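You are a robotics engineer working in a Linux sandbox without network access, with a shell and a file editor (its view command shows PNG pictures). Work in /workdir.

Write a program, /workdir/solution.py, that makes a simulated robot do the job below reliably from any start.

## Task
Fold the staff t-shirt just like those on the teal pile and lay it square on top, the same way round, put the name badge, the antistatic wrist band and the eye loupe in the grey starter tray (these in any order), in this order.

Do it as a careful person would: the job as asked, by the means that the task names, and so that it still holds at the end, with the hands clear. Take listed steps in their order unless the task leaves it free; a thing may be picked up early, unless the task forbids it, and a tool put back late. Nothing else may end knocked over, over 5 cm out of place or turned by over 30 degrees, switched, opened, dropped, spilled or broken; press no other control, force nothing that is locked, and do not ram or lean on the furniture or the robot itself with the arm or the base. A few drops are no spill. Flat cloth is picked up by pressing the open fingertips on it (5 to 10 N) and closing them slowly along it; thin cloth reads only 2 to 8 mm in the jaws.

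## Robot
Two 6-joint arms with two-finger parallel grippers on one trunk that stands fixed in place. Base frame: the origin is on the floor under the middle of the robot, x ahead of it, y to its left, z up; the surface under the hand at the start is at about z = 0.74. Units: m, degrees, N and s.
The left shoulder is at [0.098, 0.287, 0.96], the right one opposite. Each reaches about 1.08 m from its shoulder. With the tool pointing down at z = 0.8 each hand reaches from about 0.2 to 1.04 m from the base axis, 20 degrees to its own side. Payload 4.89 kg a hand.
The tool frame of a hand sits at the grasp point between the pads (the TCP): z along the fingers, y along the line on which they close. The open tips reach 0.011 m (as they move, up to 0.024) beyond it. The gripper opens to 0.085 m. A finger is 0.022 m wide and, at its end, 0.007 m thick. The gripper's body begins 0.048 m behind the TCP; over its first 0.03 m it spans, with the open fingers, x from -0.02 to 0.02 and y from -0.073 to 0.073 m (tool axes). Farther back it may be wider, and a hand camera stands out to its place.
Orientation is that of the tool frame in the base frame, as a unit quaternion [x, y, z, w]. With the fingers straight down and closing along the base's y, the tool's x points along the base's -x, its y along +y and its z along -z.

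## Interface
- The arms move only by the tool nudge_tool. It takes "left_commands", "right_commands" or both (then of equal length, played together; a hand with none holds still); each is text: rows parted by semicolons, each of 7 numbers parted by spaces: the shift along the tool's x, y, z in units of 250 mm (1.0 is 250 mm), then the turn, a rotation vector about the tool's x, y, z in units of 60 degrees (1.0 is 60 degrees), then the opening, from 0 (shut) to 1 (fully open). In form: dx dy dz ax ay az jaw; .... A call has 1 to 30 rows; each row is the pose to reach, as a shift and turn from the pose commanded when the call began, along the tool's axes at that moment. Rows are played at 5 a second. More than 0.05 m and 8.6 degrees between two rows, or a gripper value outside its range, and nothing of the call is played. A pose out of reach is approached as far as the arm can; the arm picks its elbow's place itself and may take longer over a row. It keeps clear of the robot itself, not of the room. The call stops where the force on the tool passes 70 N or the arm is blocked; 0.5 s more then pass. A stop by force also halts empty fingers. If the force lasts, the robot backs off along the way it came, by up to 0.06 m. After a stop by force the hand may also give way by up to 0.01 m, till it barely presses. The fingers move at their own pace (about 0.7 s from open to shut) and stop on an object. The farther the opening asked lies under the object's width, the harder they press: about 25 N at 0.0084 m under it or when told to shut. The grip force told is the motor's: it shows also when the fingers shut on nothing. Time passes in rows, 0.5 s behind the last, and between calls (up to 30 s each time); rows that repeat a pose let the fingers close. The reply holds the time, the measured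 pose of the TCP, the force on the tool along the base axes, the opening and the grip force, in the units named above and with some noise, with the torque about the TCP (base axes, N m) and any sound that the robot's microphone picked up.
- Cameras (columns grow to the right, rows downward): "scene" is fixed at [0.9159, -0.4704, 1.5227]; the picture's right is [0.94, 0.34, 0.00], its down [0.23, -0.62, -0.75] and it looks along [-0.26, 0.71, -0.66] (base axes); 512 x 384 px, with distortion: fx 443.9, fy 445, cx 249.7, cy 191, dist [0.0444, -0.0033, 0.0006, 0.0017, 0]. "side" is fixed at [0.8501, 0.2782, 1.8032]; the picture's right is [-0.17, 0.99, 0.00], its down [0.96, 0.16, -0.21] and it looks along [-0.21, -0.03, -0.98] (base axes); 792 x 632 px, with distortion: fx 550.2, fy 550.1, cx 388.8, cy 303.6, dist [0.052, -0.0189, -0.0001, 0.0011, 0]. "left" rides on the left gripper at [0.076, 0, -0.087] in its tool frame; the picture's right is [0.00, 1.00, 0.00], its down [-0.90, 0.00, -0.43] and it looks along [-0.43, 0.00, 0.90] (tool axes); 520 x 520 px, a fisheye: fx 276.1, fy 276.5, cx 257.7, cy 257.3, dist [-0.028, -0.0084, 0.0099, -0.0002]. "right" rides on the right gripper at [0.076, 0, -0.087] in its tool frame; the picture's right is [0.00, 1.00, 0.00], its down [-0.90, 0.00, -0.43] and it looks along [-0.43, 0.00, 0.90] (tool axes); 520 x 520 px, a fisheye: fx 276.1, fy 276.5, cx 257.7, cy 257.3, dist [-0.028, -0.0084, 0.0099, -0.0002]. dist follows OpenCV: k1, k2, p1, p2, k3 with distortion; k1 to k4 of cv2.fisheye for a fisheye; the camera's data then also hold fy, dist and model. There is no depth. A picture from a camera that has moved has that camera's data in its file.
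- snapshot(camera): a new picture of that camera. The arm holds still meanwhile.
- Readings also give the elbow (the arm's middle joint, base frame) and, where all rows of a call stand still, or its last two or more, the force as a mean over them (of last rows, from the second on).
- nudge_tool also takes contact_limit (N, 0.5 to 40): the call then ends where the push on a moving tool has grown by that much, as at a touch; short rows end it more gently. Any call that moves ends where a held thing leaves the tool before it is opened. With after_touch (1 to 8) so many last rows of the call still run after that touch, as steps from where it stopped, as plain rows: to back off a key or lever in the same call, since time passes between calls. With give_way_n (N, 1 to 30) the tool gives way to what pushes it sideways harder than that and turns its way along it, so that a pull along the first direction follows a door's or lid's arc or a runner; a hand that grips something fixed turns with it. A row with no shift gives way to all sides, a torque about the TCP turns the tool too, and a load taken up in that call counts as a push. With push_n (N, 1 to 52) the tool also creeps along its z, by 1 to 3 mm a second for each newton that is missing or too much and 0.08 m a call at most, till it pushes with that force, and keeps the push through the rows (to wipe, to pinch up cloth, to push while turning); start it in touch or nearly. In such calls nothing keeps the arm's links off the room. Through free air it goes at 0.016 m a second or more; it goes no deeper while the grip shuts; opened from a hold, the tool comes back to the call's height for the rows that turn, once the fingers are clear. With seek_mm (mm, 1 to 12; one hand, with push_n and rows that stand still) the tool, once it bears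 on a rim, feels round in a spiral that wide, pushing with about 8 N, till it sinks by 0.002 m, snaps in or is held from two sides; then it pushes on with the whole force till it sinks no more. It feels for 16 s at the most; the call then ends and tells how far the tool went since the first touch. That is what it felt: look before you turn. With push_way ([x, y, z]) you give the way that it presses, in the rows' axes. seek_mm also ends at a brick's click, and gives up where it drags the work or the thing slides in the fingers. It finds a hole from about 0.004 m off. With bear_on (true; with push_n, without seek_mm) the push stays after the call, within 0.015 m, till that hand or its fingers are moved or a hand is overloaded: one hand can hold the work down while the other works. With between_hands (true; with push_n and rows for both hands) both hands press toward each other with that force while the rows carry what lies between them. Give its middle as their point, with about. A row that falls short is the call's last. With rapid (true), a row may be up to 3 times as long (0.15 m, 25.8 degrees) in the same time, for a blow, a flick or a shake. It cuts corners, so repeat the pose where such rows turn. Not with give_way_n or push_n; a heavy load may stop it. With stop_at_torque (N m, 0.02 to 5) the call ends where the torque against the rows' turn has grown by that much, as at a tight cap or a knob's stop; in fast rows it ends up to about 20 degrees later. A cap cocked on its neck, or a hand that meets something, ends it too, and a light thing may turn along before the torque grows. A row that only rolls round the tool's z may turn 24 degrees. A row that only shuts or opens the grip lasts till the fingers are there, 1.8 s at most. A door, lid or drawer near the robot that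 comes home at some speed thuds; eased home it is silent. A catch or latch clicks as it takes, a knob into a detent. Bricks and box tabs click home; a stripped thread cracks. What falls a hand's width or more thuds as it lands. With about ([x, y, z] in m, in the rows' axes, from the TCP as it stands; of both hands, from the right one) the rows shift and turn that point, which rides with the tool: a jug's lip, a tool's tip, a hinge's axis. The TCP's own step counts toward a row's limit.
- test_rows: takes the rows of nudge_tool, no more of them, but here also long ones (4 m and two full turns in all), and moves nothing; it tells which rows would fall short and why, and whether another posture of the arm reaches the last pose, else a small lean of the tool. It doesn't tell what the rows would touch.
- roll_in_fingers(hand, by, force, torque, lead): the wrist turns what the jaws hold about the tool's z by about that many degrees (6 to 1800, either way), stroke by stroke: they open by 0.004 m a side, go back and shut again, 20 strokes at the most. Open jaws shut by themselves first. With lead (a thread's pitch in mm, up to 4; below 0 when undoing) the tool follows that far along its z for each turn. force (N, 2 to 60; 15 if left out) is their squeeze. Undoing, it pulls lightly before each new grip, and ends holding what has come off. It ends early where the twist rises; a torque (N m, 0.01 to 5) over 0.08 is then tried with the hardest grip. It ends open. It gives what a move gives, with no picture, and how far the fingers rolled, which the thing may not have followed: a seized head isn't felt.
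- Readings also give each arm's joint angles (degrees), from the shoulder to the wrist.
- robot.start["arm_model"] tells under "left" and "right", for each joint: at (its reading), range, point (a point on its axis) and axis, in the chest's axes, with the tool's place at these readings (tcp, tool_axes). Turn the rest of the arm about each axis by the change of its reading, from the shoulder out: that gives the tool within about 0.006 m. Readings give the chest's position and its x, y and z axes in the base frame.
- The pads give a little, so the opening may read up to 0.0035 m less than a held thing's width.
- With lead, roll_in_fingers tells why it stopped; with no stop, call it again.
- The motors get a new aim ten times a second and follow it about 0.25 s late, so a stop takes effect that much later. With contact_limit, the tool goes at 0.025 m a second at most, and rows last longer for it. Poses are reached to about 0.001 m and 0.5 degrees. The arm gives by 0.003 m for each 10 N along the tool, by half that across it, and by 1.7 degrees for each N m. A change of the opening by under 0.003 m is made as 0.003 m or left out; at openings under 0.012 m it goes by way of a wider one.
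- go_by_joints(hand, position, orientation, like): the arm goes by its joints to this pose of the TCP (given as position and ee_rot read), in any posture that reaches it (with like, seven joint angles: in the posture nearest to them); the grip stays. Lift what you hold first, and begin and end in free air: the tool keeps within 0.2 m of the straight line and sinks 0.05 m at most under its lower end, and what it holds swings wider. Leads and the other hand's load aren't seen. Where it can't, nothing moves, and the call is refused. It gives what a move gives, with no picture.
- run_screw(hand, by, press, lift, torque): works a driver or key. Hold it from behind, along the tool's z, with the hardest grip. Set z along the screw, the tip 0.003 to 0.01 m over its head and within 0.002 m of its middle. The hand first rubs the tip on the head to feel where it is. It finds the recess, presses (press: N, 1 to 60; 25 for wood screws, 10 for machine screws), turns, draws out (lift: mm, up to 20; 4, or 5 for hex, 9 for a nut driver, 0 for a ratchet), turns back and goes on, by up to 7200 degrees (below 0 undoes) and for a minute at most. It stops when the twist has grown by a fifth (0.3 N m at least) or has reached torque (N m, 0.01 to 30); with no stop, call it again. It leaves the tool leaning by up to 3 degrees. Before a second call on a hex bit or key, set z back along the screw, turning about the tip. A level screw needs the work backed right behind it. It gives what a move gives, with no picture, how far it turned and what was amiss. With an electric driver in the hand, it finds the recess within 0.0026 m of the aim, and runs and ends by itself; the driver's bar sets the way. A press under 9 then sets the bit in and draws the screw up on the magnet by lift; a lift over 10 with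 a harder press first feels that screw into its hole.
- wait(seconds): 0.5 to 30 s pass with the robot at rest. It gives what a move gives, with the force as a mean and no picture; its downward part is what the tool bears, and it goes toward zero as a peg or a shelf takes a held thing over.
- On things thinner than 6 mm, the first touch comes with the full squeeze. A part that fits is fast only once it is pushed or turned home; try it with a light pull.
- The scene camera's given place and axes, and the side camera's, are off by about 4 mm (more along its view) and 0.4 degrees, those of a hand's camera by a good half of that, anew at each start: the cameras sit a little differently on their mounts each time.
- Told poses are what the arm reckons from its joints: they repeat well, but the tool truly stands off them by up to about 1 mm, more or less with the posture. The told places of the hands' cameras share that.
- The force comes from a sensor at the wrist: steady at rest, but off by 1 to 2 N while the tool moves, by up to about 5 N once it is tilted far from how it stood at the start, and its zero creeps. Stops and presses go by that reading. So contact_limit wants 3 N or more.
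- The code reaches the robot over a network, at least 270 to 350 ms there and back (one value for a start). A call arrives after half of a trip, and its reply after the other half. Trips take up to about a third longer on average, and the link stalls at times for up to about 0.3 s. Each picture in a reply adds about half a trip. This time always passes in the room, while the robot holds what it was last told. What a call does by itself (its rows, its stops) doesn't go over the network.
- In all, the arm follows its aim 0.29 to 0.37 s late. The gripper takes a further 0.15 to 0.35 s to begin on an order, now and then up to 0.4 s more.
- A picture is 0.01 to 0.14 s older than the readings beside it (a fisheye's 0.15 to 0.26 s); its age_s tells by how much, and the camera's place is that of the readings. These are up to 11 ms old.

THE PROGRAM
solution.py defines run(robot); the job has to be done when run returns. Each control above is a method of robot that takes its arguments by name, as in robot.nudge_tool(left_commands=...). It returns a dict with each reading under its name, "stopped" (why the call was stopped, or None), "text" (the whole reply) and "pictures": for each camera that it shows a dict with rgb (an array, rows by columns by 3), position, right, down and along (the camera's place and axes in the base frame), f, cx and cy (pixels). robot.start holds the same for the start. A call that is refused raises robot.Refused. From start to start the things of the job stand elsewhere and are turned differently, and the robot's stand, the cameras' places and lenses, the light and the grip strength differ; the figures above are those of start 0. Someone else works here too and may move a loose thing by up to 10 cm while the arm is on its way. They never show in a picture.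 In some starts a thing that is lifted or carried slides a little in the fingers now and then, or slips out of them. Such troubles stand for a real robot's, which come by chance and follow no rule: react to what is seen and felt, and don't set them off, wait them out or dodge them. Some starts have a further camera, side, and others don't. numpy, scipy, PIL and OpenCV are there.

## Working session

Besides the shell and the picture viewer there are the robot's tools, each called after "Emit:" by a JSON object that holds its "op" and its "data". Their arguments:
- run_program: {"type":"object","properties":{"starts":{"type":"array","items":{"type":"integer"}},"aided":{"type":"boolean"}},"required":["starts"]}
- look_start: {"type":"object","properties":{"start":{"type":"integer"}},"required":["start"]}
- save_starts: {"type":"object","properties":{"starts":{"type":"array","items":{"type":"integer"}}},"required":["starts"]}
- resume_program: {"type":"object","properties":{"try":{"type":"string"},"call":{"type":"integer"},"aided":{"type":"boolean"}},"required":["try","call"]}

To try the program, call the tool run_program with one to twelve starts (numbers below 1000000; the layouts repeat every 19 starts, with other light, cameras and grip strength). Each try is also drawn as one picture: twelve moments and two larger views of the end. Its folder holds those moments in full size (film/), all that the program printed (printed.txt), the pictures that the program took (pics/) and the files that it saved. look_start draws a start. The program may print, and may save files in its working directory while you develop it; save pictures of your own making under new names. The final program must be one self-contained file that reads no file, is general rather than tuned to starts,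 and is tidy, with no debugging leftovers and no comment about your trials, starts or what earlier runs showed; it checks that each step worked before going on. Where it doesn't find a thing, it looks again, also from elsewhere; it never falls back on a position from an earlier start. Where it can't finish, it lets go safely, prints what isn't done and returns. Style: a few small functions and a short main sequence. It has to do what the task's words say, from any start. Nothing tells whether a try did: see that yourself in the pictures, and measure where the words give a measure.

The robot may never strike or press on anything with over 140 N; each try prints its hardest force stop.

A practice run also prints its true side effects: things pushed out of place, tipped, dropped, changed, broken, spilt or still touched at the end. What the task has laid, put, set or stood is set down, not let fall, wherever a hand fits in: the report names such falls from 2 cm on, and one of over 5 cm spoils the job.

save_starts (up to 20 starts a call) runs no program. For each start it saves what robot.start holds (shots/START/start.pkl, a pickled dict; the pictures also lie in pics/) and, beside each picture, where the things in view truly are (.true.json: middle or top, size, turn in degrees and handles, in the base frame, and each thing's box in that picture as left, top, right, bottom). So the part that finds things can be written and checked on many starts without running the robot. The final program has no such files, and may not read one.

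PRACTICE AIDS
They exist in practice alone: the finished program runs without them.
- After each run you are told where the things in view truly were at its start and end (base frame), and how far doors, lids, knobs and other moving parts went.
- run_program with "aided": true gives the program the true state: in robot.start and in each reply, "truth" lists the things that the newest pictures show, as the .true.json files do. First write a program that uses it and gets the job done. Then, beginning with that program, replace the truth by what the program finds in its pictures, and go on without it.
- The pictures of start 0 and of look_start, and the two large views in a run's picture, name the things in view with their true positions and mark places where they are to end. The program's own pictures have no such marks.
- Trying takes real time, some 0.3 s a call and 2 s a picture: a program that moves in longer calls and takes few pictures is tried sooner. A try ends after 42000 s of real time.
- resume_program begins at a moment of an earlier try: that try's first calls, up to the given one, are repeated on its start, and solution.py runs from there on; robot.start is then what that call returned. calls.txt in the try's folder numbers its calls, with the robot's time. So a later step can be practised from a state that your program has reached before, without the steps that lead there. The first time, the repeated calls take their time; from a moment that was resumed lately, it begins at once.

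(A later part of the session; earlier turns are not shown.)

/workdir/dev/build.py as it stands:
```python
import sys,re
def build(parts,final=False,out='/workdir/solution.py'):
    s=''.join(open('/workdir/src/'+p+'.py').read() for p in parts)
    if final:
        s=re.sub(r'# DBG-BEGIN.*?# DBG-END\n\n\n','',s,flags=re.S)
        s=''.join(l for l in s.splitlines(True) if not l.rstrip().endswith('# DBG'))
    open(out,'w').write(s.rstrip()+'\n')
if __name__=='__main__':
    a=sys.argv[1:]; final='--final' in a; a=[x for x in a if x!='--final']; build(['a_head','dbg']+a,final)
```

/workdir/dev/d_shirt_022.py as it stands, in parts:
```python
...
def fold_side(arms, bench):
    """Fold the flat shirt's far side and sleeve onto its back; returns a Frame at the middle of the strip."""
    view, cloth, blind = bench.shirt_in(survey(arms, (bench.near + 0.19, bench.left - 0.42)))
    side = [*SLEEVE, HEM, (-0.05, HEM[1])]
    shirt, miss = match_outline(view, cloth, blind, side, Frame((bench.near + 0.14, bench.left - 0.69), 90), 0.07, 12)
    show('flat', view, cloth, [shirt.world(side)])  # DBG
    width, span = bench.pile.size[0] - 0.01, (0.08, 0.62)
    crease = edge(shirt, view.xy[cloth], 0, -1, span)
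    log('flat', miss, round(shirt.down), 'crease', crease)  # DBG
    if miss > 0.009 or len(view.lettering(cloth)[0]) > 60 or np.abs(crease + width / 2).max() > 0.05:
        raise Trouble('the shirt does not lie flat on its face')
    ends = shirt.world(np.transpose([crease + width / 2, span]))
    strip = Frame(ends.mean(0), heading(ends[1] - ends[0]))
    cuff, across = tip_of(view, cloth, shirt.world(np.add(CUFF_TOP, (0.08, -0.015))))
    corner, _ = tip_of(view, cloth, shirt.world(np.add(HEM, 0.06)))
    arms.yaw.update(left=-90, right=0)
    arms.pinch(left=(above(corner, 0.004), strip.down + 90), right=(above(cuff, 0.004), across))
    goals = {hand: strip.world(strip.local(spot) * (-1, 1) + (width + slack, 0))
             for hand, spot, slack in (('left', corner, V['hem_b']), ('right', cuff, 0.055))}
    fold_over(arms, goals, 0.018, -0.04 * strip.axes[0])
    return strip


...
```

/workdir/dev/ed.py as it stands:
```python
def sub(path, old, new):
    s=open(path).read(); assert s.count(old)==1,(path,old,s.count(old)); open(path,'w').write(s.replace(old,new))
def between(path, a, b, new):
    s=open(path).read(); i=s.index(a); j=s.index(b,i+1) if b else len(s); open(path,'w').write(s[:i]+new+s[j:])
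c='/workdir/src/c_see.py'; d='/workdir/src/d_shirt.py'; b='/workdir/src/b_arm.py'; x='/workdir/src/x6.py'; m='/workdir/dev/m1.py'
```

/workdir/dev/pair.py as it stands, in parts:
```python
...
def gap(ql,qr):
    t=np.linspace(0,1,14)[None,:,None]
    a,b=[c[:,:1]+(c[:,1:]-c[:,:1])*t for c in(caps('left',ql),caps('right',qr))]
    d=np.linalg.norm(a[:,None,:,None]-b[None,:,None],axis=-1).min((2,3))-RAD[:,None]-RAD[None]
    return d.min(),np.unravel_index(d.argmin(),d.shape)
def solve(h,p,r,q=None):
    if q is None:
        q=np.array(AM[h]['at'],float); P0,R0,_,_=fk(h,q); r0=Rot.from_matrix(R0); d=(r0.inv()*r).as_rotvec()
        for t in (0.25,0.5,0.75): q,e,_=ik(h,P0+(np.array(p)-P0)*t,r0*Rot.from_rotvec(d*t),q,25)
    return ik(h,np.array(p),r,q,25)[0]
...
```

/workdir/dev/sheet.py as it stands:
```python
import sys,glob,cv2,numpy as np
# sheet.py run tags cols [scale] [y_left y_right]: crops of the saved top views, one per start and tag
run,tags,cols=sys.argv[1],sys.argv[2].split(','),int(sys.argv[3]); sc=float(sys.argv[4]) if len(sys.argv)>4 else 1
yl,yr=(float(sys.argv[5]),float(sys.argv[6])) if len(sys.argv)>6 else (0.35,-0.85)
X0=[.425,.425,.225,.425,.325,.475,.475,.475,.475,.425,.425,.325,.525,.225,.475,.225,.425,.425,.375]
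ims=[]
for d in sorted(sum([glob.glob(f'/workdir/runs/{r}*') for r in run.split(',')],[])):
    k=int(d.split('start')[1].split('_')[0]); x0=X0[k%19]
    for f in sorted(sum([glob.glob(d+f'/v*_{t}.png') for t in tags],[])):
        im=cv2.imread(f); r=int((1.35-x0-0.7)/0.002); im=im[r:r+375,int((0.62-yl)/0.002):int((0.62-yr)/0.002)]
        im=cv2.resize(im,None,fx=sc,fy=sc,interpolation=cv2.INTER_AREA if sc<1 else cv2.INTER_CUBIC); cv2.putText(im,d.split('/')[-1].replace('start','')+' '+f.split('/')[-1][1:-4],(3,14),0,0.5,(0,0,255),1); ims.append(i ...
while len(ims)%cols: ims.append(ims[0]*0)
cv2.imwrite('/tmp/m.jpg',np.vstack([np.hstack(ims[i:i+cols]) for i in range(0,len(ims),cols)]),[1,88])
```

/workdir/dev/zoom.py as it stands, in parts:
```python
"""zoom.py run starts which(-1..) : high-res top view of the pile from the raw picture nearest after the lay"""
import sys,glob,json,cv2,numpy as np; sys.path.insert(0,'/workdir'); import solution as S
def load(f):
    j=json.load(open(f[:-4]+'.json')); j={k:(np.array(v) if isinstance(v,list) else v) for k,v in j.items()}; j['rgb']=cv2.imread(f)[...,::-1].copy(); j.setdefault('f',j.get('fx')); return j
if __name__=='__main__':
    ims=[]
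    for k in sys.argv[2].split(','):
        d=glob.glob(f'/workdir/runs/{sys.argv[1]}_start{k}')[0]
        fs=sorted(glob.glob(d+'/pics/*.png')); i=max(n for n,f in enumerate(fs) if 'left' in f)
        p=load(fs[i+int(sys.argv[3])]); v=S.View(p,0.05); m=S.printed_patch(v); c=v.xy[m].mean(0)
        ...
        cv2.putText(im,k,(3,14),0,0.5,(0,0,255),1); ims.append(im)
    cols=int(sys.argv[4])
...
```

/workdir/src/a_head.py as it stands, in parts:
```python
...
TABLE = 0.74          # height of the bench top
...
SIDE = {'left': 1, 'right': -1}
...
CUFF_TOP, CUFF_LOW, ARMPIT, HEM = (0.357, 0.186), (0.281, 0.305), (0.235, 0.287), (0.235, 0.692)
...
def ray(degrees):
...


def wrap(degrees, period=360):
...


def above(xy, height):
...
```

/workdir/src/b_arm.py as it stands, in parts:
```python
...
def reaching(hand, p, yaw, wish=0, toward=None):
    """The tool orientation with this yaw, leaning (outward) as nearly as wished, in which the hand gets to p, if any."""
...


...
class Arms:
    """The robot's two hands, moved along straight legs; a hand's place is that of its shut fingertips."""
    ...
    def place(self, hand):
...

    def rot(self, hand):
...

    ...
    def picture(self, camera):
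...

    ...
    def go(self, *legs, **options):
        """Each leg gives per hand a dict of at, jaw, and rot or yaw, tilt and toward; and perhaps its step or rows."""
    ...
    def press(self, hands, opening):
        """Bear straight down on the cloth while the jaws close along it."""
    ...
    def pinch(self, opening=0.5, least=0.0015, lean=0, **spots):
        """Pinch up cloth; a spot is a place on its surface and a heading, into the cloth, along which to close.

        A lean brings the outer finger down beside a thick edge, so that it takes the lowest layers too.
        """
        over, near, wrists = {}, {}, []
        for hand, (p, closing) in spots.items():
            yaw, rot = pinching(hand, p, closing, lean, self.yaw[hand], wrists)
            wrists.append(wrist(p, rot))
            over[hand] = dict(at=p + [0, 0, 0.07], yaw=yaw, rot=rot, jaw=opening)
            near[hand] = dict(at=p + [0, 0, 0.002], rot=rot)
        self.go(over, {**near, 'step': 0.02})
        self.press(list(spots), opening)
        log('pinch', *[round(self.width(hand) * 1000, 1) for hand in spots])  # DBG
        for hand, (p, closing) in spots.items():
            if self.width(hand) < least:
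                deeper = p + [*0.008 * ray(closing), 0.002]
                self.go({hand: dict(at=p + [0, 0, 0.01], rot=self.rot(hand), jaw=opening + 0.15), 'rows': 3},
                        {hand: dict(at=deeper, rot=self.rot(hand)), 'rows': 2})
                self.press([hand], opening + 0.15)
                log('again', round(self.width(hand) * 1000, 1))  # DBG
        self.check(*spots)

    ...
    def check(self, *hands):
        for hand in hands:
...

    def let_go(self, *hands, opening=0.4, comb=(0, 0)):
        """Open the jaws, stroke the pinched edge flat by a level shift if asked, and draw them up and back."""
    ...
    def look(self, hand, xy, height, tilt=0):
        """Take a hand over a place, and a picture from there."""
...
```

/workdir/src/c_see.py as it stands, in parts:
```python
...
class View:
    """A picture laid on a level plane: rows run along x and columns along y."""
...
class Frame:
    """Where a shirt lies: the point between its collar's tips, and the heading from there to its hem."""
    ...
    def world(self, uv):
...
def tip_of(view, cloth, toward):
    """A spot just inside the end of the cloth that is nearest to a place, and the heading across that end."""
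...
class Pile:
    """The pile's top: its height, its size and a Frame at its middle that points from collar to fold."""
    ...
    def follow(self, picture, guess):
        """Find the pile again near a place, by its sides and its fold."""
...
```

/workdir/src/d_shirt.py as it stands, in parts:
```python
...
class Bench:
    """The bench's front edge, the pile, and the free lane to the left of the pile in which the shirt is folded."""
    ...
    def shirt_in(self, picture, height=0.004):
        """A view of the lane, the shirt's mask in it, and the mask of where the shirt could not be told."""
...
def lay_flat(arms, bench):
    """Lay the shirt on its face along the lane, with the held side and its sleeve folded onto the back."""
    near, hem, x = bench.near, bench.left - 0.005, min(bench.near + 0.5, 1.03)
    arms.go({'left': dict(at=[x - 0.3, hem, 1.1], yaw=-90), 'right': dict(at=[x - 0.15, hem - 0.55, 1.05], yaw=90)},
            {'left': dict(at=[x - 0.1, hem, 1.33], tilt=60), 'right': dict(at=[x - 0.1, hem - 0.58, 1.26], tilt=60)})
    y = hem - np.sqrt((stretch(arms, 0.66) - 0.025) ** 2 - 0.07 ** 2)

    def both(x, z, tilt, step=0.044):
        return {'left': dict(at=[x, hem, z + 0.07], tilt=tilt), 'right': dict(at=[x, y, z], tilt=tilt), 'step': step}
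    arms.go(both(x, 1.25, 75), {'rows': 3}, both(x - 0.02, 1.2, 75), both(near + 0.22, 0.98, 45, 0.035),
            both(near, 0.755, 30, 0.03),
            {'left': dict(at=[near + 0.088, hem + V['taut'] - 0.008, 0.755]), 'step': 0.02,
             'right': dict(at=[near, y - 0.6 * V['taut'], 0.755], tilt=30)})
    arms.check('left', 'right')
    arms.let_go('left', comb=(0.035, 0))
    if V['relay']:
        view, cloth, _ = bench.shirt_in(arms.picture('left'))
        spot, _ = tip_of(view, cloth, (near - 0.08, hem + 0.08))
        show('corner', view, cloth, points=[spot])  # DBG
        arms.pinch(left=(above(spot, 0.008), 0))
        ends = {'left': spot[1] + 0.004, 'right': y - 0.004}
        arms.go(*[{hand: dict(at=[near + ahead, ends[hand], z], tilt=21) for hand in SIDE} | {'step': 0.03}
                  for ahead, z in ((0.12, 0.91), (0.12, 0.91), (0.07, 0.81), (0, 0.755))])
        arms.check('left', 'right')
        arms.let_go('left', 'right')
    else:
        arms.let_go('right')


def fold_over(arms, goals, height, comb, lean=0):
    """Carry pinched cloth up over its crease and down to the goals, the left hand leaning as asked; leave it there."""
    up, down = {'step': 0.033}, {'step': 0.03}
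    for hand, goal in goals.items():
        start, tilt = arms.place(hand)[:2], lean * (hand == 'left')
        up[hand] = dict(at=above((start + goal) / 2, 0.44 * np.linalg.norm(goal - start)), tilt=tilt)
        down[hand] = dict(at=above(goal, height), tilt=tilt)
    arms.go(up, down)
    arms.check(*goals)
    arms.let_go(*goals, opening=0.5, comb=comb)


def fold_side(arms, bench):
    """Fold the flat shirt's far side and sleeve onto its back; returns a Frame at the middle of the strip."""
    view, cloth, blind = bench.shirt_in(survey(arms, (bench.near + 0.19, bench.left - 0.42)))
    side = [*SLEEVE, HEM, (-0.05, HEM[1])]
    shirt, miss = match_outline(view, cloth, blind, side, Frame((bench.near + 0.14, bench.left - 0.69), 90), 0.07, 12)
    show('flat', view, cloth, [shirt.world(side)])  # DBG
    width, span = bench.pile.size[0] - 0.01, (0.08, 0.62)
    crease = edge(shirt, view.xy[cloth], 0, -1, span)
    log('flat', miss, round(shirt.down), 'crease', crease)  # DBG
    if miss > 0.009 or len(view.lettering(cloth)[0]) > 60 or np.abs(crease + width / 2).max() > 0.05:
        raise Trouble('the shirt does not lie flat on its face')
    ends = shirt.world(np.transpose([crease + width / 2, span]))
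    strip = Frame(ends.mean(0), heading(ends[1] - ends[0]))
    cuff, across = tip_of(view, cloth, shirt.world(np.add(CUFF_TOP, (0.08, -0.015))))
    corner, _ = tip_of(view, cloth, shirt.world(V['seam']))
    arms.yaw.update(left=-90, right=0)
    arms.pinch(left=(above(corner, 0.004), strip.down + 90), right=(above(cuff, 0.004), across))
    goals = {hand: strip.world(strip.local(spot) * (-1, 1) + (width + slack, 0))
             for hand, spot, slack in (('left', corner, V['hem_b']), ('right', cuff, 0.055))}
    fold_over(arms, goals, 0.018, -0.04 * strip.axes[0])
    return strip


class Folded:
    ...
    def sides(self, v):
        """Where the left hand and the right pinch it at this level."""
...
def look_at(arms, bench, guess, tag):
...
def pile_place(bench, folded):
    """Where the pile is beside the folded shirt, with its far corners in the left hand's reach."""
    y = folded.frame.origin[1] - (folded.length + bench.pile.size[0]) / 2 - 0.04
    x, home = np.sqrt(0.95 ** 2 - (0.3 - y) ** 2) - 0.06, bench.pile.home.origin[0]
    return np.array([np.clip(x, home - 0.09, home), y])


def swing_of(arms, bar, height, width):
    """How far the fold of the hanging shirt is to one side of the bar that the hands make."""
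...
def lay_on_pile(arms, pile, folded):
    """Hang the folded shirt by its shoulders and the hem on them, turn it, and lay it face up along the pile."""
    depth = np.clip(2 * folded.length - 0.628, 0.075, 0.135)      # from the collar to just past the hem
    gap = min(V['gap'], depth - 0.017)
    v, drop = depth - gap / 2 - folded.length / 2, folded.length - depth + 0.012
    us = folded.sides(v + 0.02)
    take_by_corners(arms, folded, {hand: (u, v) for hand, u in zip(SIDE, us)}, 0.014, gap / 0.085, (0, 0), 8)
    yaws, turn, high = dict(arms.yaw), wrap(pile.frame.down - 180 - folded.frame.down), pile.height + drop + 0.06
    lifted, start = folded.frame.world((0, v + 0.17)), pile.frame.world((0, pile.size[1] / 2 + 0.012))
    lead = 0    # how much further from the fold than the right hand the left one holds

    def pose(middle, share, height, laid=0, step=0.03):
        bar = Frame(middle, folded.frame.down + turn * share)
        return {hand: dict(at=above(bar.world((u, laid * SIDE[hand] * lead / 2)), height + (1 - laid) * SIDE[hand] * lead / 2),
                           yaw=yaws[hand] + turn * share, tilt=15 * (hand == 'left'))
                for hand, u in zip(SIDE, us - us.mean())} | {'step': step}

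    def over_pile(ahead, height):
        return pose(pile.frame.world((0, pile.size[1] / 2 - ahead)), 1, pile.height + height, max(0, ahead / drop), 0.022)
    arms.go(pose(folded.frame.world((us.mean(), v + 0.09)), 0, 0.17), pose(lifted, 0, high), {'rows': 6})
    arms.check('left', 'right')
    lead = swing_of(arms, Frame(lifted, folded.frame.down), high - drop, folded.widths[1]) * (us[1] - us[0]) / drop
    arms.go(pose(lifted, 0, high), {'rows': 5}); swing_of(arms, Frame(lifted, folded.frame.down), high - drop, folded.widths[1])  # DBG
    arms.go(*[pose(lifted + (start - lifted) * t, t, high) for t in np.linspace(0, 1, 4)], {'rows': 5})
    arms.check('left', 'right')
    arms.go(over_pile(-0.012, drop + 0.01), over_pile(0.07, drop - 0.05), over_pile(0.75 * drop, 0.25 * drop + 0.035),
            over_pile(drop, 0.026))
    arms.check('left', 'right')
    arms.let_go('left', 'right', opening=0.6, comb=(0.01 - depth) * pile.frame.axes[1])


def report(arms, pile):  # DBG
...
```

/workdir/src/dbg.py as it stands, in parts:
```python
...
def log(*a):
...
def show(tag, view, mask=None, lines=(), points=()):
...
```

```bash
cd /workdir; grep -v '^        own' runs/024_start487/trace.txt | tail -36 | head -24 | cut -c1-170; sed -n '60,80p' runs/024_start487/calls.txt | tr '\n' ';'; grep bench runs/024_start487/trace.txt runs/024_start465/trace.txt
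```

```text
   t=208.2/3274 l[0.447, 0.299, 1.106] f[0.2, 0.0, -0.1] w42.8 r[0.721, -0.183, 1.184] f[0.1, 0.5, -0.4] w85.1  
   t=212.6/3299 l[0.592, -0.017, 0.779] f[0.3, -0.1, 1.0] w42.8 r[0.828, -0.055, 0.779] f[0.1, 0.4, -0.3] w42.8  
   t=217.9/3562 l[0.593, -0.018, 0.775] f[0.1, -2.0, 8.0] w5.6 r[0.828, -0.054, 0.772] f[0.5, 1.5, 6.7] w6.8 {'push_n': 7, 'push_way': [-0.0009, 0.0021, 1.0]} 
   t=221.0/3682 l[0.562, 0.183, 0.78] f[1.7, -0.3, 2.5] w4.9 r[0.802, 0.171, 0.78] f[-1.0, 0.2, 0.1] w6.5  
   t=224.1/3741 l[0.55, 0.213, 0.878] f[0.8, 0.5, 1.0] w42.8 r[0.792, 0.187, 0.877] f[-1.0, 0.8, -0.6] w42.5  
   t=227.8/3744 l[0.45, 0.3, 1.104] f[0.3, -0.4, 0.5] w42.8 r[0.715, 0.033, 1.184] f[-0.5, 0.3, -0.5] w85.1  
   t=235.4/3751 l[0.45, 0.3, 1.104] f[0.3, 0.0, 0.6] w42.8 r[0.755, -0.778, 0.757] f[-0.8, -0.5, -0.4] w85.1  
   t=240.1/3760 l[0.45, 0.3, 1.104] f[0.6, 0.0, 0.2] w42.8 r[0.753, -0.506, 0.759] f[-0.6, -0.5, -0.8] w85.1  
   t=242.0/3762 l[0.45, 0.299, 1.104] f[0.5, -0.4, 0.2] w42.8 r[0.752, -0.532, 0.902] f[-0.5, 1.0, -1.1] w85.1  
   t=245.7/3765 l[0.45, 0.3, 1.104] f[0.8, -0.2, 0.2] w42.8 r[0.773, -0.35, 1.124] f[0.0, 0.5, -0.8] w85.1  
# pile 0.003
   t=251.4/3772 l[0.45, 0.3, 1.104] f[0.3, -0.3, 0.3] w42.8 r[0.845, -0.343, 0.76] f[2.1, 0.6, 0.8] w85.1  
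   t=253.4/3774 l[0.45, 0.299, 1.104] f[0.0, -0.6, -0.1] w42.8 r[0.87, -0.343, 0.903] f[0.2, 0.2, -1.4] w85.1  
   t=256.1/3776 l[0.45, 0.3, 1.104] f[-0.3, 0.1, 0.0] w42.8 r[0.683, -0.342, 1.124] f[0.2, 0.9, -0.7] w85.1  
# pile 0.003
   t=260.6/3793 l[0.568, -0.096, 0.779] f[-0.1, 0.0, 0.9] w59.9 r[0.811, -0.089, 0.78] f[-0.2, 0.6, 0.3] w60.5  
   t=265.8/3938 l[0.569, -0.095, 0.773] f[1.0, 1.5, 7.9] w4.3 r[0.811, -0.088, 0.772] f[-1.4, 2.5, 7.0] w7.6 {'push_n': 7, 'push_way': [-0.0045, -0.1408, 0.99]} 
   t=270.9/4153 l[0.563, 0.081, 1.13] f[1.4, 0.1, 0.1] w4.0 r[0.8, 0.078, 1.128] f[-0.8, 0.6, -1.3] w6.8  
   t=273.6/4268 l[0.559, 0.081, 1.141] f[1.5, 0.5, 0.3] w4.0 r[0.8, 0.079, 1.126] f[-1.4, 0.9, -0.7] w6.8  
   t=280.9/4591 l[0.45, -0.215, 1.14] f[0.4, 0.0, -0.2] w4.0 r[0.457, -0.462, 1.126] f[0.2, 1.0, -1.8] w6.8  
   t=286.2/4826 l[0.739, -0.212, 0.829] f[-0.5, -0.3, 2.0] w4.0 r[0.731, -0.459, 0.83] f[-1.0, 0.5, 0.3] w6.8  
   t=290.8/4952 l[0.823, -0.199, 0.925] f[0.8, 0.8, 0.8] w51.7 r[0.83, -0.458, 0.928] f[0.7, 0.6, -1.5] w50.8  
   t=296.1/4958 l[0.448, 0.299, 1.102] f[0.7, -0.3, 0.1] w51.7 r[0.659, -0.339, 1.144] f[0.1, 0.8, -0.3] w85.1  
   t=302.4/5019 l[0.448, 0.299, 1.103] f[0.8, 0.0, -0.1] w51.7 r[0.563, -0.338, 0.759] f[-1.4, 0.8, -0.4] w85.1  
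60 228.2 s snapshot;61 235.4 s nudge_tool;62 240.1 s nudge_tool;63 242.0 s nudge_tool;64 245.7 s nudge_tool;65 246.1 s snapshot;66 251.4 s nudge_tool;67 253.4 s nudge_tool;68 256.1 s nudge_tool;69 256.4 s snapshot;70 260.6 s nudge_tool;71 265.8 s nudge_tool;72 270.9 s nudge_tool;73 271.3 s snapshot;74 273.6 s nudge_tool;75 274.0 s snapshot;76 280.9 s nudge_tool;77 286.2 s nudge_tool;78 290.8 s nudge_tool;79 296.1 s nudge_tool;80 296.5 s snapshot;runs/024_start487/trace.txt:# bench 0.526 0.225 [0.753, -0.632] [0.284, 0.356] 0.038 lack 0.005
runs/024_start465/trace.txt:# bench 0.428 0.19 [0.651, -0.634] [0.282, 0.354] 0.039 lack 0.037
```

```bash
cd /workdir; PYTHONPATH=dev python3 - <<'E'
from ed import *
between(d,"    arms.go(both(x, 1.25, 75)","def fold_over",'''    arms.go(both(x, 1.25, 75), {'rows': 3}, both(x - 0.02, 1.2, 75), both(near + 0.22, 0.98, 45, 0.035),
            both(near, 0.755, 30, 0.03), {'left': dict(at=[near + 0.088, hem - 0.008, 0.755]), 'step': 0.02})
    arms.check('left', 'right')
    arms.let_go('left', comb=(0.035, 0))
    view, cloth, _ = bench.shirt_in(arms.picture('left'))
    spot, _ = tip_of(view, cloth, (near - 0.08, hem + 0.08))
    show('corner', view, cloth, points=[spot])  # DBG
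    arms.pinch(left=(above(spot, 0.008), 0))
    ends = {'left': spot[1] + 0.004, 'right': y - 0.004}
    arms.go(*[{hand: dict(at=[near + ahead, ends[hand], z], tilt=21) for hand in SIDE} | {'step': 0.03}
              for ahead, z in ((0.12, 0.91), (0.12, 0.91), (0.07, 0.81), (0, 0.755))])
    arms.check('left', 'right')
    arms.let_go('left', 'right')


''')
sub(d,"shirt.world(V['seam'])","shirt.world(np.add(HEM, 0.06))")
sub(d,"('left', corner, V['hem_b'])","('left', corner, 0)")
sub(d,"return np.array([np.clip(x, home - 0.09, home), y])","return np.array([np.clip(x, home - 0.09, max(home, 0.53)), y])")
between(d,"    depth = np.clip(2 * folded.length - 0.628","    us = folded.sides(v + 0.02)",'''    depth, gap = np.clip(2 * folded.length - 0.62, 0.1, 0.14), 0.08      # from the collar to just past the hem
    v, drop = depth - gap / 2 - folded.length / 2, folded.length - depth + 0.012
''')
sub(d,"""    arms.go(pose(lifted, 0, high), {'rows': 5}); swing_of(arms, Frame(lifted, folded.frame.down), high - drop, folded.widths[1])  # DBG
""","")
sub(d,"""    arms.let_go('left', 'right', opening=0.6, comb=(0.01 - depth) * pile.frame.axes[1])
""","""    arms.let_go('left', 'right', opening=0.6)


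def smooth(arms, pile, height=0.024, side=0.1, jaw=0):
    \"\"\"Stroke the shirt on the pile from its chest to its collar, which unrolls the shoulders.\"\"\"
    arms.go(*[{hand: dict(at=above(pile.frame.world((-SIDE[hand] * side, v)), pile.height + up), jaw=jaw,
                          yaw=pile.frame.down - 270, tilt=15 * (hand == 'left')) for hand in SIDE} | {'step': step}
              for v, up, step in ((0, 0.09, 0.044), (0, height, 0.02), (-0.2, height, 0.025), (-0.22, 0.09, 0.03))])
""")
E
cat > src/x9.py <<'E'
V = {}


def run(robot):
    arms = Arms(robot)
    bench = Bench.__new__(Bench)
    bench.left, bench.front = 0.225, 0.526
    bench.pile = pile = Pile(arms.picture('right'), 0.038)
    log(pile.frame.origin, pile.frame.down, pile.size)
    folded = look_at(arms, bench, Frame((0.69, 0.03), 90), 'aside')
    arms.look('right', pile.frame.origin, 0.36)
    lay_on_pile(arms, pile, folded)
    log(arms.yaw)
    report(arms, pile)
    for height in 0.026, 0.018:
        smooth(arms, pile, height)
        report(arms, pile)
E
python3 dev/build.py b_arm c_see d_shirt e_things x9; python3 - <<'E'
import sys; sys.path.insert(0,'/workdir'); import solution as S, numpy as np
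f=S.Frame((0.65,-0.34),181); print(f.world((-0.1,0)), f.world((0,-0.2)), S.wrap(181-180-90))
E
grep -n "yaws, turn" src/d_shirt.py
```

```text
[ 0.65174524 -0.43998477] [ 0.84996954 -0.33650952] -89.0
303:    yaws, turn, high = dict(arms.yaw), wrap(pile.frame.down - 180 - folded.frame.down), pile.height + drop + 0.06
```

```bash
cd /workdir; PYTHONPATH=dev python3 - <<'E'
from ed import *
sub(d,"(-SIDE[hand] * side, v)","(SIDE[hand] * side, v)")
sub(d,"yaw=pile.frame.down - 270,","yaw=wrap(pile.frame.down + 90),")
E
python3 dev/build.py b_arm c_see d_shirt e_things x9; cat > dev/t10.py <<'E'
import sys; sys.path.insert(0,'/workdir'); import solution as S, numpy as np
from pair import *
for x in (0.45,0.55,0.65,0.75,0.85):
  for y in (-0.3,-0.45):
    out=[]
    for side in (0.09,0.1,0.11):
      for lean in (15,24):
        q={}
        for h in S.SIDE:
            p=np.array([x,y+S.SIDE[h]*side,0.8]); rot=S.reaching(h,p,-89,lean*(h=='left'))
            if rot is None: q=None; break
            q[h]=solve(h,p-rot.apply([0,0,S.TIP]),rot)
        if q: d,i=gap(q['left'],q['right']); out.append('%.3f(%d%d)'%(d,*i))
        else: out.append('none')
    print(x,y,*out)
E
cd dev; python3 t10.py
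```

```text
0.45 -0.3 0.051(67) 0.063(67) 0.071(67) 0.083(67) 0.090(67) 0.102(67)
0.45 -0.45 0.052(67) 0.065(67) 0.072(67) 0.084(67) 0.091(67) 0.103(67)
0.55 -0.3 0.050(67) 0.062(67) 0.070(67) 0.081(67) 0.089(67) 0.100(67)
0.55 -0.45 0.051(67) 0.063(67) 0.071(67) 0.083(67) 0.090(67) 0.102(67)
0.65 -0.3 0.049(67) 0.060(67) 0.069(67) 0.079(67) 0.088(67) 0.098(67)
0.65 -0.45 0.054(67) 0.062(67) 0.070(67) 0.081(67) 0.089(67) 0.101(67)
0.75 -0.3 0.048(67) 0.059(67) 0.068(67) 0.078(67) 0.087(67) 0.097(67)
0.75 -0.45 0.076(67) 0.076(67) 0.091(67) 0.091(67) 0.106(67) 0.106(67)
0.85 -0.3 0.057(67) 0.057(67) 0.076(67) 0.076(67) 0.092(67) 0.095(67)
0.85 -0.45 none none none none none none
```

Emit:
{"op": "resume_program", "data": {"try": "024_start487", "call": 69, "aided": true}}

```text
start 487: the program crashed; ended at 282 s after 9 calls; force stops 0; side effects: staff pile was pushed out of place; staff pile is still touched; picture: runs/025_start487/film.png
truly, at the start (base frame, m): teal staff t-shirt middle [0.754, -0.072, 0.784], its own corners (two of the hem, then the upper outer ends) [[0.66, -0.081, 0.744], [0.765, -0.052, 0.742], [0.676, -0.201, 0.752], [0.685, -0.012, 0.741]], the middle of its top edge [0.866, -0.103, 0.744], 12% lying open; name badge middle [0.598, 0.396, 0.748], turned 164.0 degrees; grey starter tray inside top [0.87, 0.359, 0.744], turned -91.0 degrees; antistatic wrist band middle [0.682, 0.286, 0.749], turned 95.0 degrees; eye loupe middle [0.686, 0.393, 0.757], turned 89.0 degrees
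truly, at the end (base frame, m): teal staff t-shirt middle [0.684, 0.035, 0.752], its own corners (two of the hem, then the upper outer ends) [[0.656, -0.096, 0.76], [0.79, -0.093, 0.772], [0.657, -0.039, 0.767], [0.742, -0.003, 0.744]], the middle of its top edge [0.683, -0.154, 0.742], 29% lying open; name badge middle [0.598, 0.396, 0.748], turned 164.0 degrees; grey starter tray inside top [0.87, 0.359, 0.744], turned -91.0 degrees; antistatic wrist band middle [0.682, 0.286, 0.749], turned 95.0 degrees; eye loupe middle [0.686, 0.393, 0.757], turned 89.0 degrees; folded teal t-shirt middle [0.663, -0.34, 0.776], turned -105.0 degrees; folded teal t-shirt middle [0.674, -0.346, 0.751], turned -107.0 degrees
[0.73, -0.146] 180.138 [0.669, 0.362]
aside 99 w [0.052, 0.084] l 0.204 skew 0.003 out 0.011
pinch 0.0 41.2
Traceback (most recent call last):
  File "solution.py", line 1007, in run
    lay_on_pile(arms, pile, folded)
    ~~~~~~~~~~~^^^^^^^^^^^^^^^^^^^^
  File "solution.py", line 777, in lay_on_pile
    take_by_corners(arms, folded, {hand: (u, v) for hand, u in zip(SIDE, us)}, 0.014, gap / 0.085, (0, 0), 8)
    ~~~~~~~~~~~~~~~^^^^^^^^^^^^^^^^^^^^^^^^^^^^^^^^^^^^^^^^^^^^^^^^^^^^^^^^^^^^^^^^^^^^^^^^^^^^^^^^^^^^^^^^^^
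  File "solution.py", line 723, in take_by_corners
    arms.pinch(opening, 0.003, lean, **{hand: (above(folded.frame.world(spots[hand]), height), folded.frame.down + turn)
    ~~~~~~~~~~^^^^^^^^^^^^^^^^^^^^^^^^^^^^^^^^^^^^^^^^^^^^^^^^^^^^^^^^^^^^^^^^^^^^^^^^^^^^^^^^^^^^^^^^^^^^^^^^^^^^^^^^^^
  File "solution.py", line 240, in pinch
    self.go({hand: dict(at=p + [0, 0, 0.01], rot=self.rot(hand), jaw=opening + 0.15), 'rows': 3},
    ~~~~~~~^^^^^^^^^^^^^^^^^^^^^^^^^^^^^^^^^^^^^^^^^^^^^^^^^^^^^^^^^^^^^^^^^^^^^^^^^^^^^^^^^^^^^^
  File "solution.py", line 208, in go
    stopped = self.play({hand: path[1:] for hand, path in paths.items()}, **options)
  File "solution.py", line 171, in play
    raise Trouble(refusal) from None
<run_path>.Trouble: 1.09118 is not a number from 0 to 1
```

```bash
cd /workdir; PYTHONPATH=dev python3 - <<'E'
from ed import *
sub(b,"""                deeper = p + [*0.008 * ray(closing), 0.002]
                self.go({hand: dict(at=p + [0, 0, 0.01], rot=self.rot(hand), jaw=opening + 0.15), 'rows': 3},""",
"""                deeper, wider = p + [*0.008 * ray(closing), 0.002], min(1, opening + 0.15)
                self.go({hand: dict(at=p + [0, 0, 0.01], rot=self.rot(hand), jaw=wider), 'rows': 3},""")
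sub(b,"self.press([hand], opening + 0.15)","self.press([hand], wider)")
sub('src/x9.py',"    bench.pile = pile = Pile(arms.picture('right'), 0.038)\n","""    bench.pile = pile = Pile.__new__(Pile)
    pile.height, pile.size, pile.frame = 0.038, np.array([0.284, 0.356]), Frame((0.66, -0.34), 181)
    pile.follow(arms.picture('right'), (0.66, -0.34))
""")
E
python3 dev/build.py b_arm c_see d_shirt e_things x9
```

```text
(no output)
```

Emit:
{"op": "resume_program", "data": {"try": "024_start487", "call": 69, "aided": true}}

```text
start 487: the program ran to its end; ended at 328 s after 20 calls; force stops 0; side effects: staff pile was pushed out of place; picture: runs/026_start487/film.png
truly, at the start (base frame, m): teal staff t-shirt middle [0.754, -0.072, 0.784], its own corners (two of the hem, then the upper outer ends) [[0.66, -0.081, 0.744], [0.765, -0.052, 0.742], [0.676, -0.201, 0.752], [0.685, -0.012, 0.741]], the middle of its top edge [0.866, -0.103, 0.744], 12% lying open; name badge middle [0.598, 0.396, 0.748], turned 164.0 degrees; grey starter tray inside top [0.87, 0.359, 0.744], turned -91.0 degrees; antistatic wrist band middle [0.682, 0.286, 0.749], turned 95.0 degrees; eye loupe middle [0.686, 0.393, 0.757], turned 89.0 degrees
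truly, at the end (base frame, m): teal staff t-shirt middle [0.824, -0.323, 0.785], its own corners (two of the hem, then the upper outer ends) [[0.828, -0.296, 0.779], [0.833, -0.436, 0.778], [0.851, -0.297, 0.766], [0.892, -0.356, 0.778]], the middle of its top edge [0.875, -0.342, 0.748], 22% lying open; name badge middle [0.598, 0.396, 0.748], turned 164.0 degrees; grey starter tray inside top [0.87, 0.359, 0.744], turned -91.0 degrees; antistatic wrist band middle [0.682, 0.286, 0.749], turned 95.0 degrees; eye loupe middle [0.686, 0.393, 0.757], turned 89.0 degrees; folded teal t-shirt middle [0.646, -0.34, 0.769], turned -89.0 degrees; folded teal t-shirt middle [0.662, -0.347, 0.749], turned -91.0 degrees
[0.644, -0.338] 181.333 [0.284, 0.356]
aside 91 w [0.287, 0.28] l 0.37 skew -0.005 out 0.008
pinch 8.8 7.2
hanging 0.003 lying 0
{'left': np.float64(-88.66666666666666), 'right': np.float64(-88.66666666666666)}
laid over [-0.001, -0.012] [0.012, -0.002] print [-0.003, 0.024] -2
laid over [0.001, 0.06] [0.013, -0.001] print
laid over [0.004, 0.111] [0.029, -0.001] print [0.004, 0.039] 0
```

```bash
cd /workdir; python3 dev/sheet.py 026 laid 3 1.3 -0.1 -0.6; grep -v '^        own' runs/026_start487/trace.txt | cut -c1-150; tail -22 runs/026_start487/calls.txt | tr '\n' ';'
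```

```text
# pile 0.003
   t=260.5/4 l[0.45, 0.3, 1.104] f[0.5, 0.2, -0.3] w42.8 r[0.717, 0.028, 1.184] f[-0.4, 0.5, -0.7] w85.1  
   t=264.3/9 l[0.45, 0.3, 1.104] f[0.4, -0.5, 0.2] w42.8 r[0.645, -0.339, 1.126] f[-0.1, 0.7, -0.9] w85.1  
   t=268.7/21 l[0.57, -0.092, 0.778] f[-0.1, 0.0, 0.6] w79.9 r[0.813, -0.087, 0.782] f[-0.2, 0.7, -0.1] w80.5  
   t=275.0/193 l[0.571, -0.092, 0.773] f[1.7, 1.2, 8.3] w8.8 r[0.814, -0.087, 0.771] f[-1.1, 2.6, 7.5] w7.2 {'push_n': 7, 'push_way': [0.0016, -0.1447
   t=279.9/337 l[0.56, 0.085, 1.119] f[1.3, -0.4, -0.2] w7.9 r[0.798, 0.081, 1.118] f[-1.1, 0.9, -0.7] w6.8  
   t=287.4/553 l[0.449, -0.217, 1.125] f[0.6, 0.0, -0.1] w7.6 r[0.458, -0.463, 1.121] f[0.5, 1.1, -1.1] w6.5  
   t=292.6/722 l[0.722, -0.21, 0.83] f[-0.7, -1.8, 3.1] w7.6 r[0.729, -0.457, 0.829] f[-0.5, 0.9, 0.8] w6.8  
   t=296.1/824 l[0.71, -0.199, 0.926] f[0.4, -0.1, 0.9] w50.8 r[0.729, -0.457, 0.928] f[0.5, 0.6, -1.5] w51.7  
   t=301.3/853 l[0.452, 0.3, 1.106] f[0.5, 0.1, -0.5] w50.8 r[0.659, -0.339, 1.144] f[0.2, 0.7, -0.7] w85.1  
   t=308.6/939 l[0.852, -0.224, 0.888] f[1.5, 0.7, 1.8] w0.0 r[0.867, -0.433, 0.892] f[-0.2, 0.4, -1.3] w0.0  
   t=314.1/1000 l[0.448, 0.299, 1.103] f[0.1, -0.5, 0.1] w0.0 r[0.66, -0.339, 1.143] f[0.1, 0.4, -0.6] w85.1  
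   t=321.5/1086 l[0.853, -0.224, 0.888] f[1.4, 0.9, 1.5] w0.0 r[0.866, -0.433, 0.892] f[-0.2, 0.2, -0.7] w0.0  
   t=327.0/1141 l[0.451, 0.301, 1.103] f[0.6, -0.7, -0.2] w0.0 r[0.66, -0.34, 1.144] f[0.4, 0.3, -0.6] w85.1  
68 256.1 s nudge_tool;69 256.4 s snapshot;70 256.9 s snapshot;71 260.5 s nudge_tool;72 260.9 s snapshot;73 264.3 s nudge_tool;74 264.6 s snapshot;75 268.7 s nudge_tool;76 275.0 s nudge_tool;77 279.9 s nudge_tool;78 280.3 s snapshot;79 287.4 s nudge_tool;80 292.6 s nudge_tool;81 296.1 s nudge_tool;82 301.3 s nudge_tool;83 301.6 s snapshot;84 308.6 s nudge_tool;85 314.1 s nudge_tool;86 314.5 s snapshot;87 321.5 s nudge_tool;88 327.0 s nudge_tool;89 327.3 s snapshot;
```

View /tmp/m.jpg

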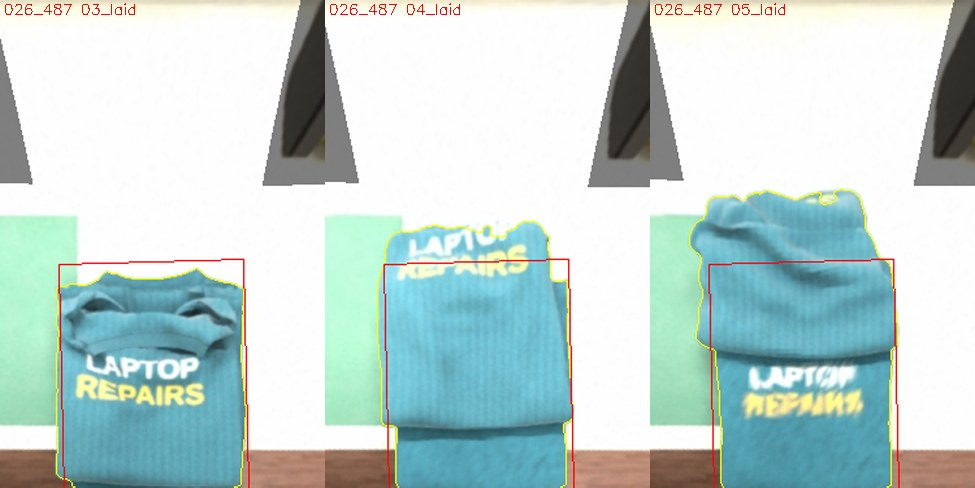

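```bash
cd /workdir; grep -A1 -E 't=(264|296|301|308)' runs/026_start487/trace.txt | grep own; for k in 462 465 467 476 487 483; do grep own runs/024_start$k/trace.txt | tail -1 | sed 's/.*neck/neck/'; done
PYTHONPATH=dev python3 - <<'E'
from ed import *
open('src/x9.py','w').write('''V = {}
E = 1


def run(robot):
    arms = Arms(robot)
    arms.jaw = dict(left=0, right=0)
    arms.yaw.update(left=-88.7, right=-88.7)
    pile = Pile.__new__(Pile)
    pile.height, pile.size, pile.frame = 0.038, np.array([0.284, 0.356]), Frame((0.644, -0.338), 181.3)
    p0 = {hand: arms.place(hand) for hand in SIDE}

    def leg(ahead, up, inward=0, jaw=None, step=0.015, rows=1):
        return {hand: dict(at=[*p0[hand][:2] + pile.frame.axes.T @ (-SIDE[hand] * inward, -ahead), TABLE + pile.height + up], rot=arms.rot(hand), **({} if jaw is None else dict(jaw=jaw))) for hand in SIDE} | {'step': step, 'rows': rows}
    if E == 1:
        arms.go(leg(0, 0.026, jaw=0.22, rows=3), leg(0.11, 0.026, 0.015), leg(0.12, 0.1, 0.015, step=0.03))
    report(arms, pile)
''')
E
python3 dev/build.py b_arm c_see d_shirt e_things x9
```

```text
        own [[0.656, -0.096, 0.76], [0.79, -0.093, 0.772], [0.657, -0.039, 0.767], [0.742, -0.003, 0.744]] neck [0.683, -0.154, 0.742] open 0.29 top 0.794
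        own [[0.775, -0.296, 0.806], [0.777, -0.426, 0.801], [0.665, -0.303, 0.784], [0.666, -0.376, 0.795]] neck [0.688, -0.334, 0.802] open 0.25 top 0.841
        own [[0.775, -0.296, 0.806], [0.777, -0.426, 0.801], [0.665, -0.303, 0.784], [0.666, -0.376, 0.795]] neck [0.688, -0.334, 0.802] open 0.25 top 0.842
        own [[0.785, -0.297, 0.79], [0.794, -0.433, 0.789], [0.738, -0.302, 0.794], [0.777, -0.363, 0.808]] neck [0.824, -0.345, 0.783] open 0.24 top 0.869
neck [0.84, -0.63, 0.787] open 0.27 top 0.819
neck [0.805, -0.631, 0.801] open 0.26 top 0.824
neck [0.673, -0.625, 0.802] open 0.25 top 0.828
neck [0.772, -0.625, 0.787] open 0.25 top 0.83
neck [0.89, -0.619, 0.791] open 0.26 top 0.838
neck [0.741, -0.443, 0.808] open 0.25 top 0.841
```

Emit:
{"op": "resume_program", "data": {"try": "026_start487", "call": 80, "aided": true}}

```text
start 487: the program crashed; ended at 296 s after 1 calls; force stops 0; side effects: staff pile was pushed out of place; staff tee is still touched; picture: runs/027_start487/film.png
truly, at the start (base frame, m): teal staff t-shirt middle [0.754, -0.072, 0.784], its own corners (two of the hem, then the upper outer ends) [[0.66, -0.081, 0.744], [0.765, -0.052, 0.742], [0.676, -0.201, 0.752], [0.685, -0.012, 0.741]], the middle of its top edge [0.866, -0.103, 0.744], 12% lying open; name badge middle [0.598, 0.396, 0.748], turned 164.0 degrees; grey starter tray inside top [0.87, 0.359, 0.744], turned -91.0 degrees; antistatic wrist band middle [0.682, 0.286, 0.749], turned 95.0 degrees; eye loupe middle [0.686, 0.393, 0.757], turned 89.0 degrees
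truly, at the end (base frame, m): teal staff t-shirt middle [0.673, -0.315, 0.795], its own corners (two of the hem, then the upper outer ends) [[0.808, -0.302, 0.83], [0.788, -0.436, 0.801], [0.713, -0.298, 0.785], [0.7, -0.366, 0.797]], the middle of its top edge [0.741, -0.328, 0.821], 24% lying open; name badge middle [0.598, 0.396, 0.748], turned 164.0 degrees; grey starter tray inside top [0.87, 0.359, 0.744], turned -91.0 degrees; antistatic wrist band middle [0.682, 0.286, 0.749], turned 95.0 degrees; eye loupe middle [0.686, 0.393, 0.757], turned 89.0 degrees; folded teal t-shirt middle [0.646, -0.34, 0.769], turned -89.0 degrees; folded teal t-shirt middle [0.662, -0.347, 0.749], turned -91.0 degrees; yellow screen cloth middle [1.038, -0.684, 0.761], its own corners [[1.042, -0.575, 0.742], [1.091, -0.655, 0.747], [0.963, -0.786, 0.741], [0.994, -0.651, 0.741]], 21% lying open
, approached as far as the arm can: row 10 (row 10: joint 3 at its end (1 is at the shoulder); short by 0.012 m and 0.0 degrees)
r
Traceback (most recent call last):
  File "solution.py", line 1011, in run
    arms.go(leg(0, 0.026, jaw=0.22, rows=3), leg(0.11, 0.026, 0.015), leg(0.12, 0.1, 0.015, step=0.03))
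    ~~~~~~~^^^^^^^^^^^^^^^^^^^^^^^^^^^^^^^^^^^^^^^^^^^^^^^^^^^^^^^^^^^^^^^^^^^^^^^^^^^^^^^^^^^^^^^^^^^^
  File "solution.py", line 208, in go
    stopped = self.play({hand: path[1:] for hand, path in paths.items()}, **options)
  File "solution.py", line 180, in play
    raise Trouble('an arm cannot follow its path')
<run_path>.Trouble: an arm cannot follow its path
```

```bash
cd /workdir; PYTHONPATH=dev python3 - <<'E'
from ed import *
sub('src/x9.py',"rot=arms.rot(hand), ","tilt=15 * (hand == 'left'), ")
E
python3 dev/build.py b_arm c_see d_shirt e_things x9
```

```text
(no output)
```

Emit:
{"op": "resume_program", "data": {"try": "026_start487", "call": 80, "aided": true}}

```text
start 487: the program ran to its end; ended at 302 s after 3 calls; force stops 0; side effects: staff pile was pushed out of place; picture: runs/028_start487/film.png
truly, at the start (base frame, m): teal staff t-shirt middle [0.754, -0.072, 0.784], its own corners (two of the hem, then the upper outer ends) [[0.66, -0.081, 0.744], [0.765, -0.052, 0.742], [0.676, -0.201, 0.752], [0.685, -0.012, 0.741]], the middle of its top edge [0.866, -0.103, 0.744], 12% lying open; name badge middle [0.598, 0.396, 0.748], turned 164.0 degrees; grey starter tray inside top [0.87, 0.359, 0.744], turned -91.0 degrees; antistatic wrist band middle [0.682, 0.286, 0.749], turned 95.0 degrees; eye loupe middle [0.686, 0.393, 0.757], turned 89.0 degrees
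truly, at the end (base frame, m): teal staff t-shirt middle [0.668, -0.318, 0.794], its own corners (two of the hem, then the upper outer ends) [[0.815, -0.311, 0.804], [0.786, -0.434, 0.801], [0.706, -0.3, 0.785], [0.694, -0.369, 0.797]], the middle of its top edge [0.746, -0.33, 0.814], 25% lying open; name badge middle [0.598, 0.396, 0.748], turned 164.0 degrees; grey starter tray inside top [0.87, 0.359, 0.744], turned -91.0 degrees; antistatic wrist band middle [0.682, 0.286, 0.749], turned 95.0 degrees; eye loupe middle [0.686, 0.393, 0.757], turned 89.0 degrees; folded teal t-shirt middle [0.646, -0.34, 0.769], turned -89.0 degrees; folded teal t-shirt middle [0.662, -0.347, 0.749], turned -91.0 degrees
laid over [0.005, 0.037] [0.046, -0.001] print [0.01, -0.013] -16
```

```bash
cd /workdir; python3 dev/sheet.py 028 laid 1 1.5 -0.1 -0.6
```

```text
(no output)
```

View /tmp/m.jpg

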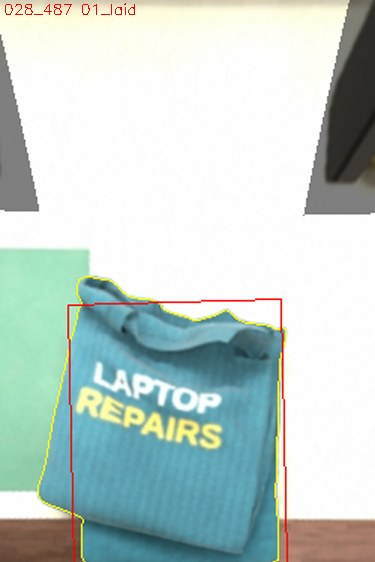

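```bash
cd /workdir; ls runs/026_start487/pics | tail -12; cat > dev/z2.py <<'E'
"""z2.py cols file... : close top views with a 2 cm grid, about the pile in the resumed try"""
import sys,cv2,numpy as np; sys.path.insert(0,'/workdir'); sys.path.insert(0,'/workdir/dev'); import solution as S
from zoom import load
ims=[]
for f in sys.argv[2:]:
    v=S.View(load(f),0.06,(0.44,-0.52),(0.88,-0.16),0.0008); im=v.rgb-2; im=np.clip((im-im.min())/(np.percentile(im[200:400,150:300,2],90)*1.15-im.min())*255,0,255).astype(np.uint8)[::-1,::-1,::-1].copy()
    for x in np.arange(0.46,0.88,0.02):
        r=int((0.88-x)/0.0008); cv2.line(im,(0,r),(12,r),(0,0,255)); cv2.putText(im,'%.2f'%x,(13,r+4),0,0.35,(0,0,255),1)
    fr=S.Frame((0.644,-0.338),181.3); box=fr.world(np.array([[1,1],[1,-1],[-1,-1],[-1,1],[1,1]])/2*[0.284,0.356]); px=np.c_[(-0.16-box[:,1]),(0.88-box[:,0])]/0.0008
    cv2.polylines(im,[px.astype(np.int32)],False,(0,0,255),1); cv2.putText(im,f.split('/')[-3][:3]+' '+f.split('/')[-1][:3],(200,14),0,0.5,(0,0,255),1); ims.append(im[:550,:450])
cols=int(sys.argv[1])
while len(ims)%cols: ims.append(ims[0]*0)
cv2.imwrite('/tmp/m.jpg',np.vstack([np.hstack(ims[i:i+cols]) for i in range(0,len(ims),cols)]),[1,90])
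E
python3 dev/z2.py 2 $(ls runs/026_start487/pics/*right.png | tail -3 | head -1) runs/024_start487/pics/$(ls runs/024_start487/pics | grep png | tail -4 | head -1)
```

```text
100_right.json
100_right.png
102_right.json
102_right.png
107_left.json
107_left.png
113_right.json
113_right.png
117_right.json
117_right.png
121_right.json
121_right.png
```

View /tmp/m.jpg

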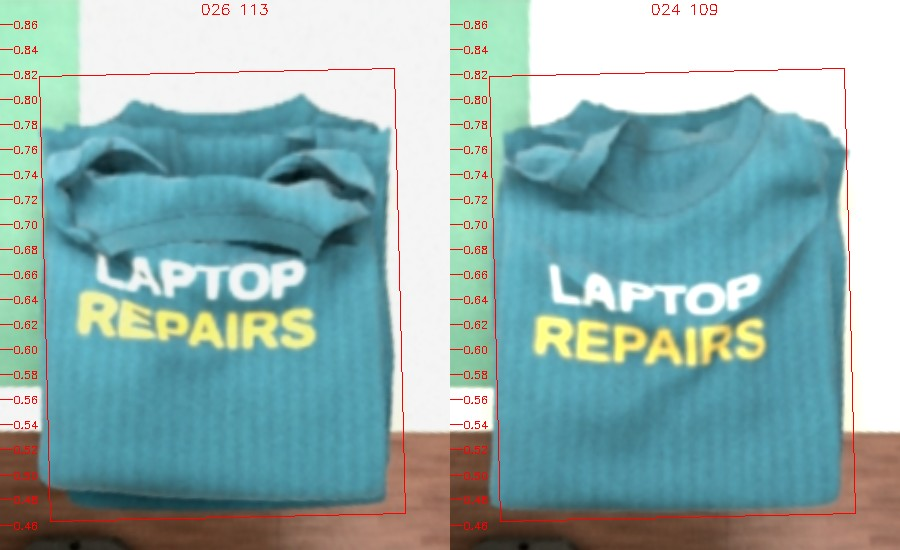

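```bash
cd /workdir; PYTHONPATH=dev python3 - <<'E'
from ed import *
sub('src/x9.py',"E = 1","E = 2")
sub('src/x9.py',"    report(arms, pile)","""    if E == 2:
        arms.go(leg(0, 0.026, jaw=0.6, rows=3), leg(0, 0.09, step=0.03), leg(-0.02, 0.09, 0.025, jaw=0, rows=4), leg(-0.02, 0.032, 0.025, step=0.02))
        arms.go(leg(0.085, 0.026, 0.02), leg(0.09, 0.09, 0.02, step=0.03))
    report(arms, pile)""")
E
python3 dev/build.py b_arm c_see d_shirt e_things x9
```

```text
(no output)
```

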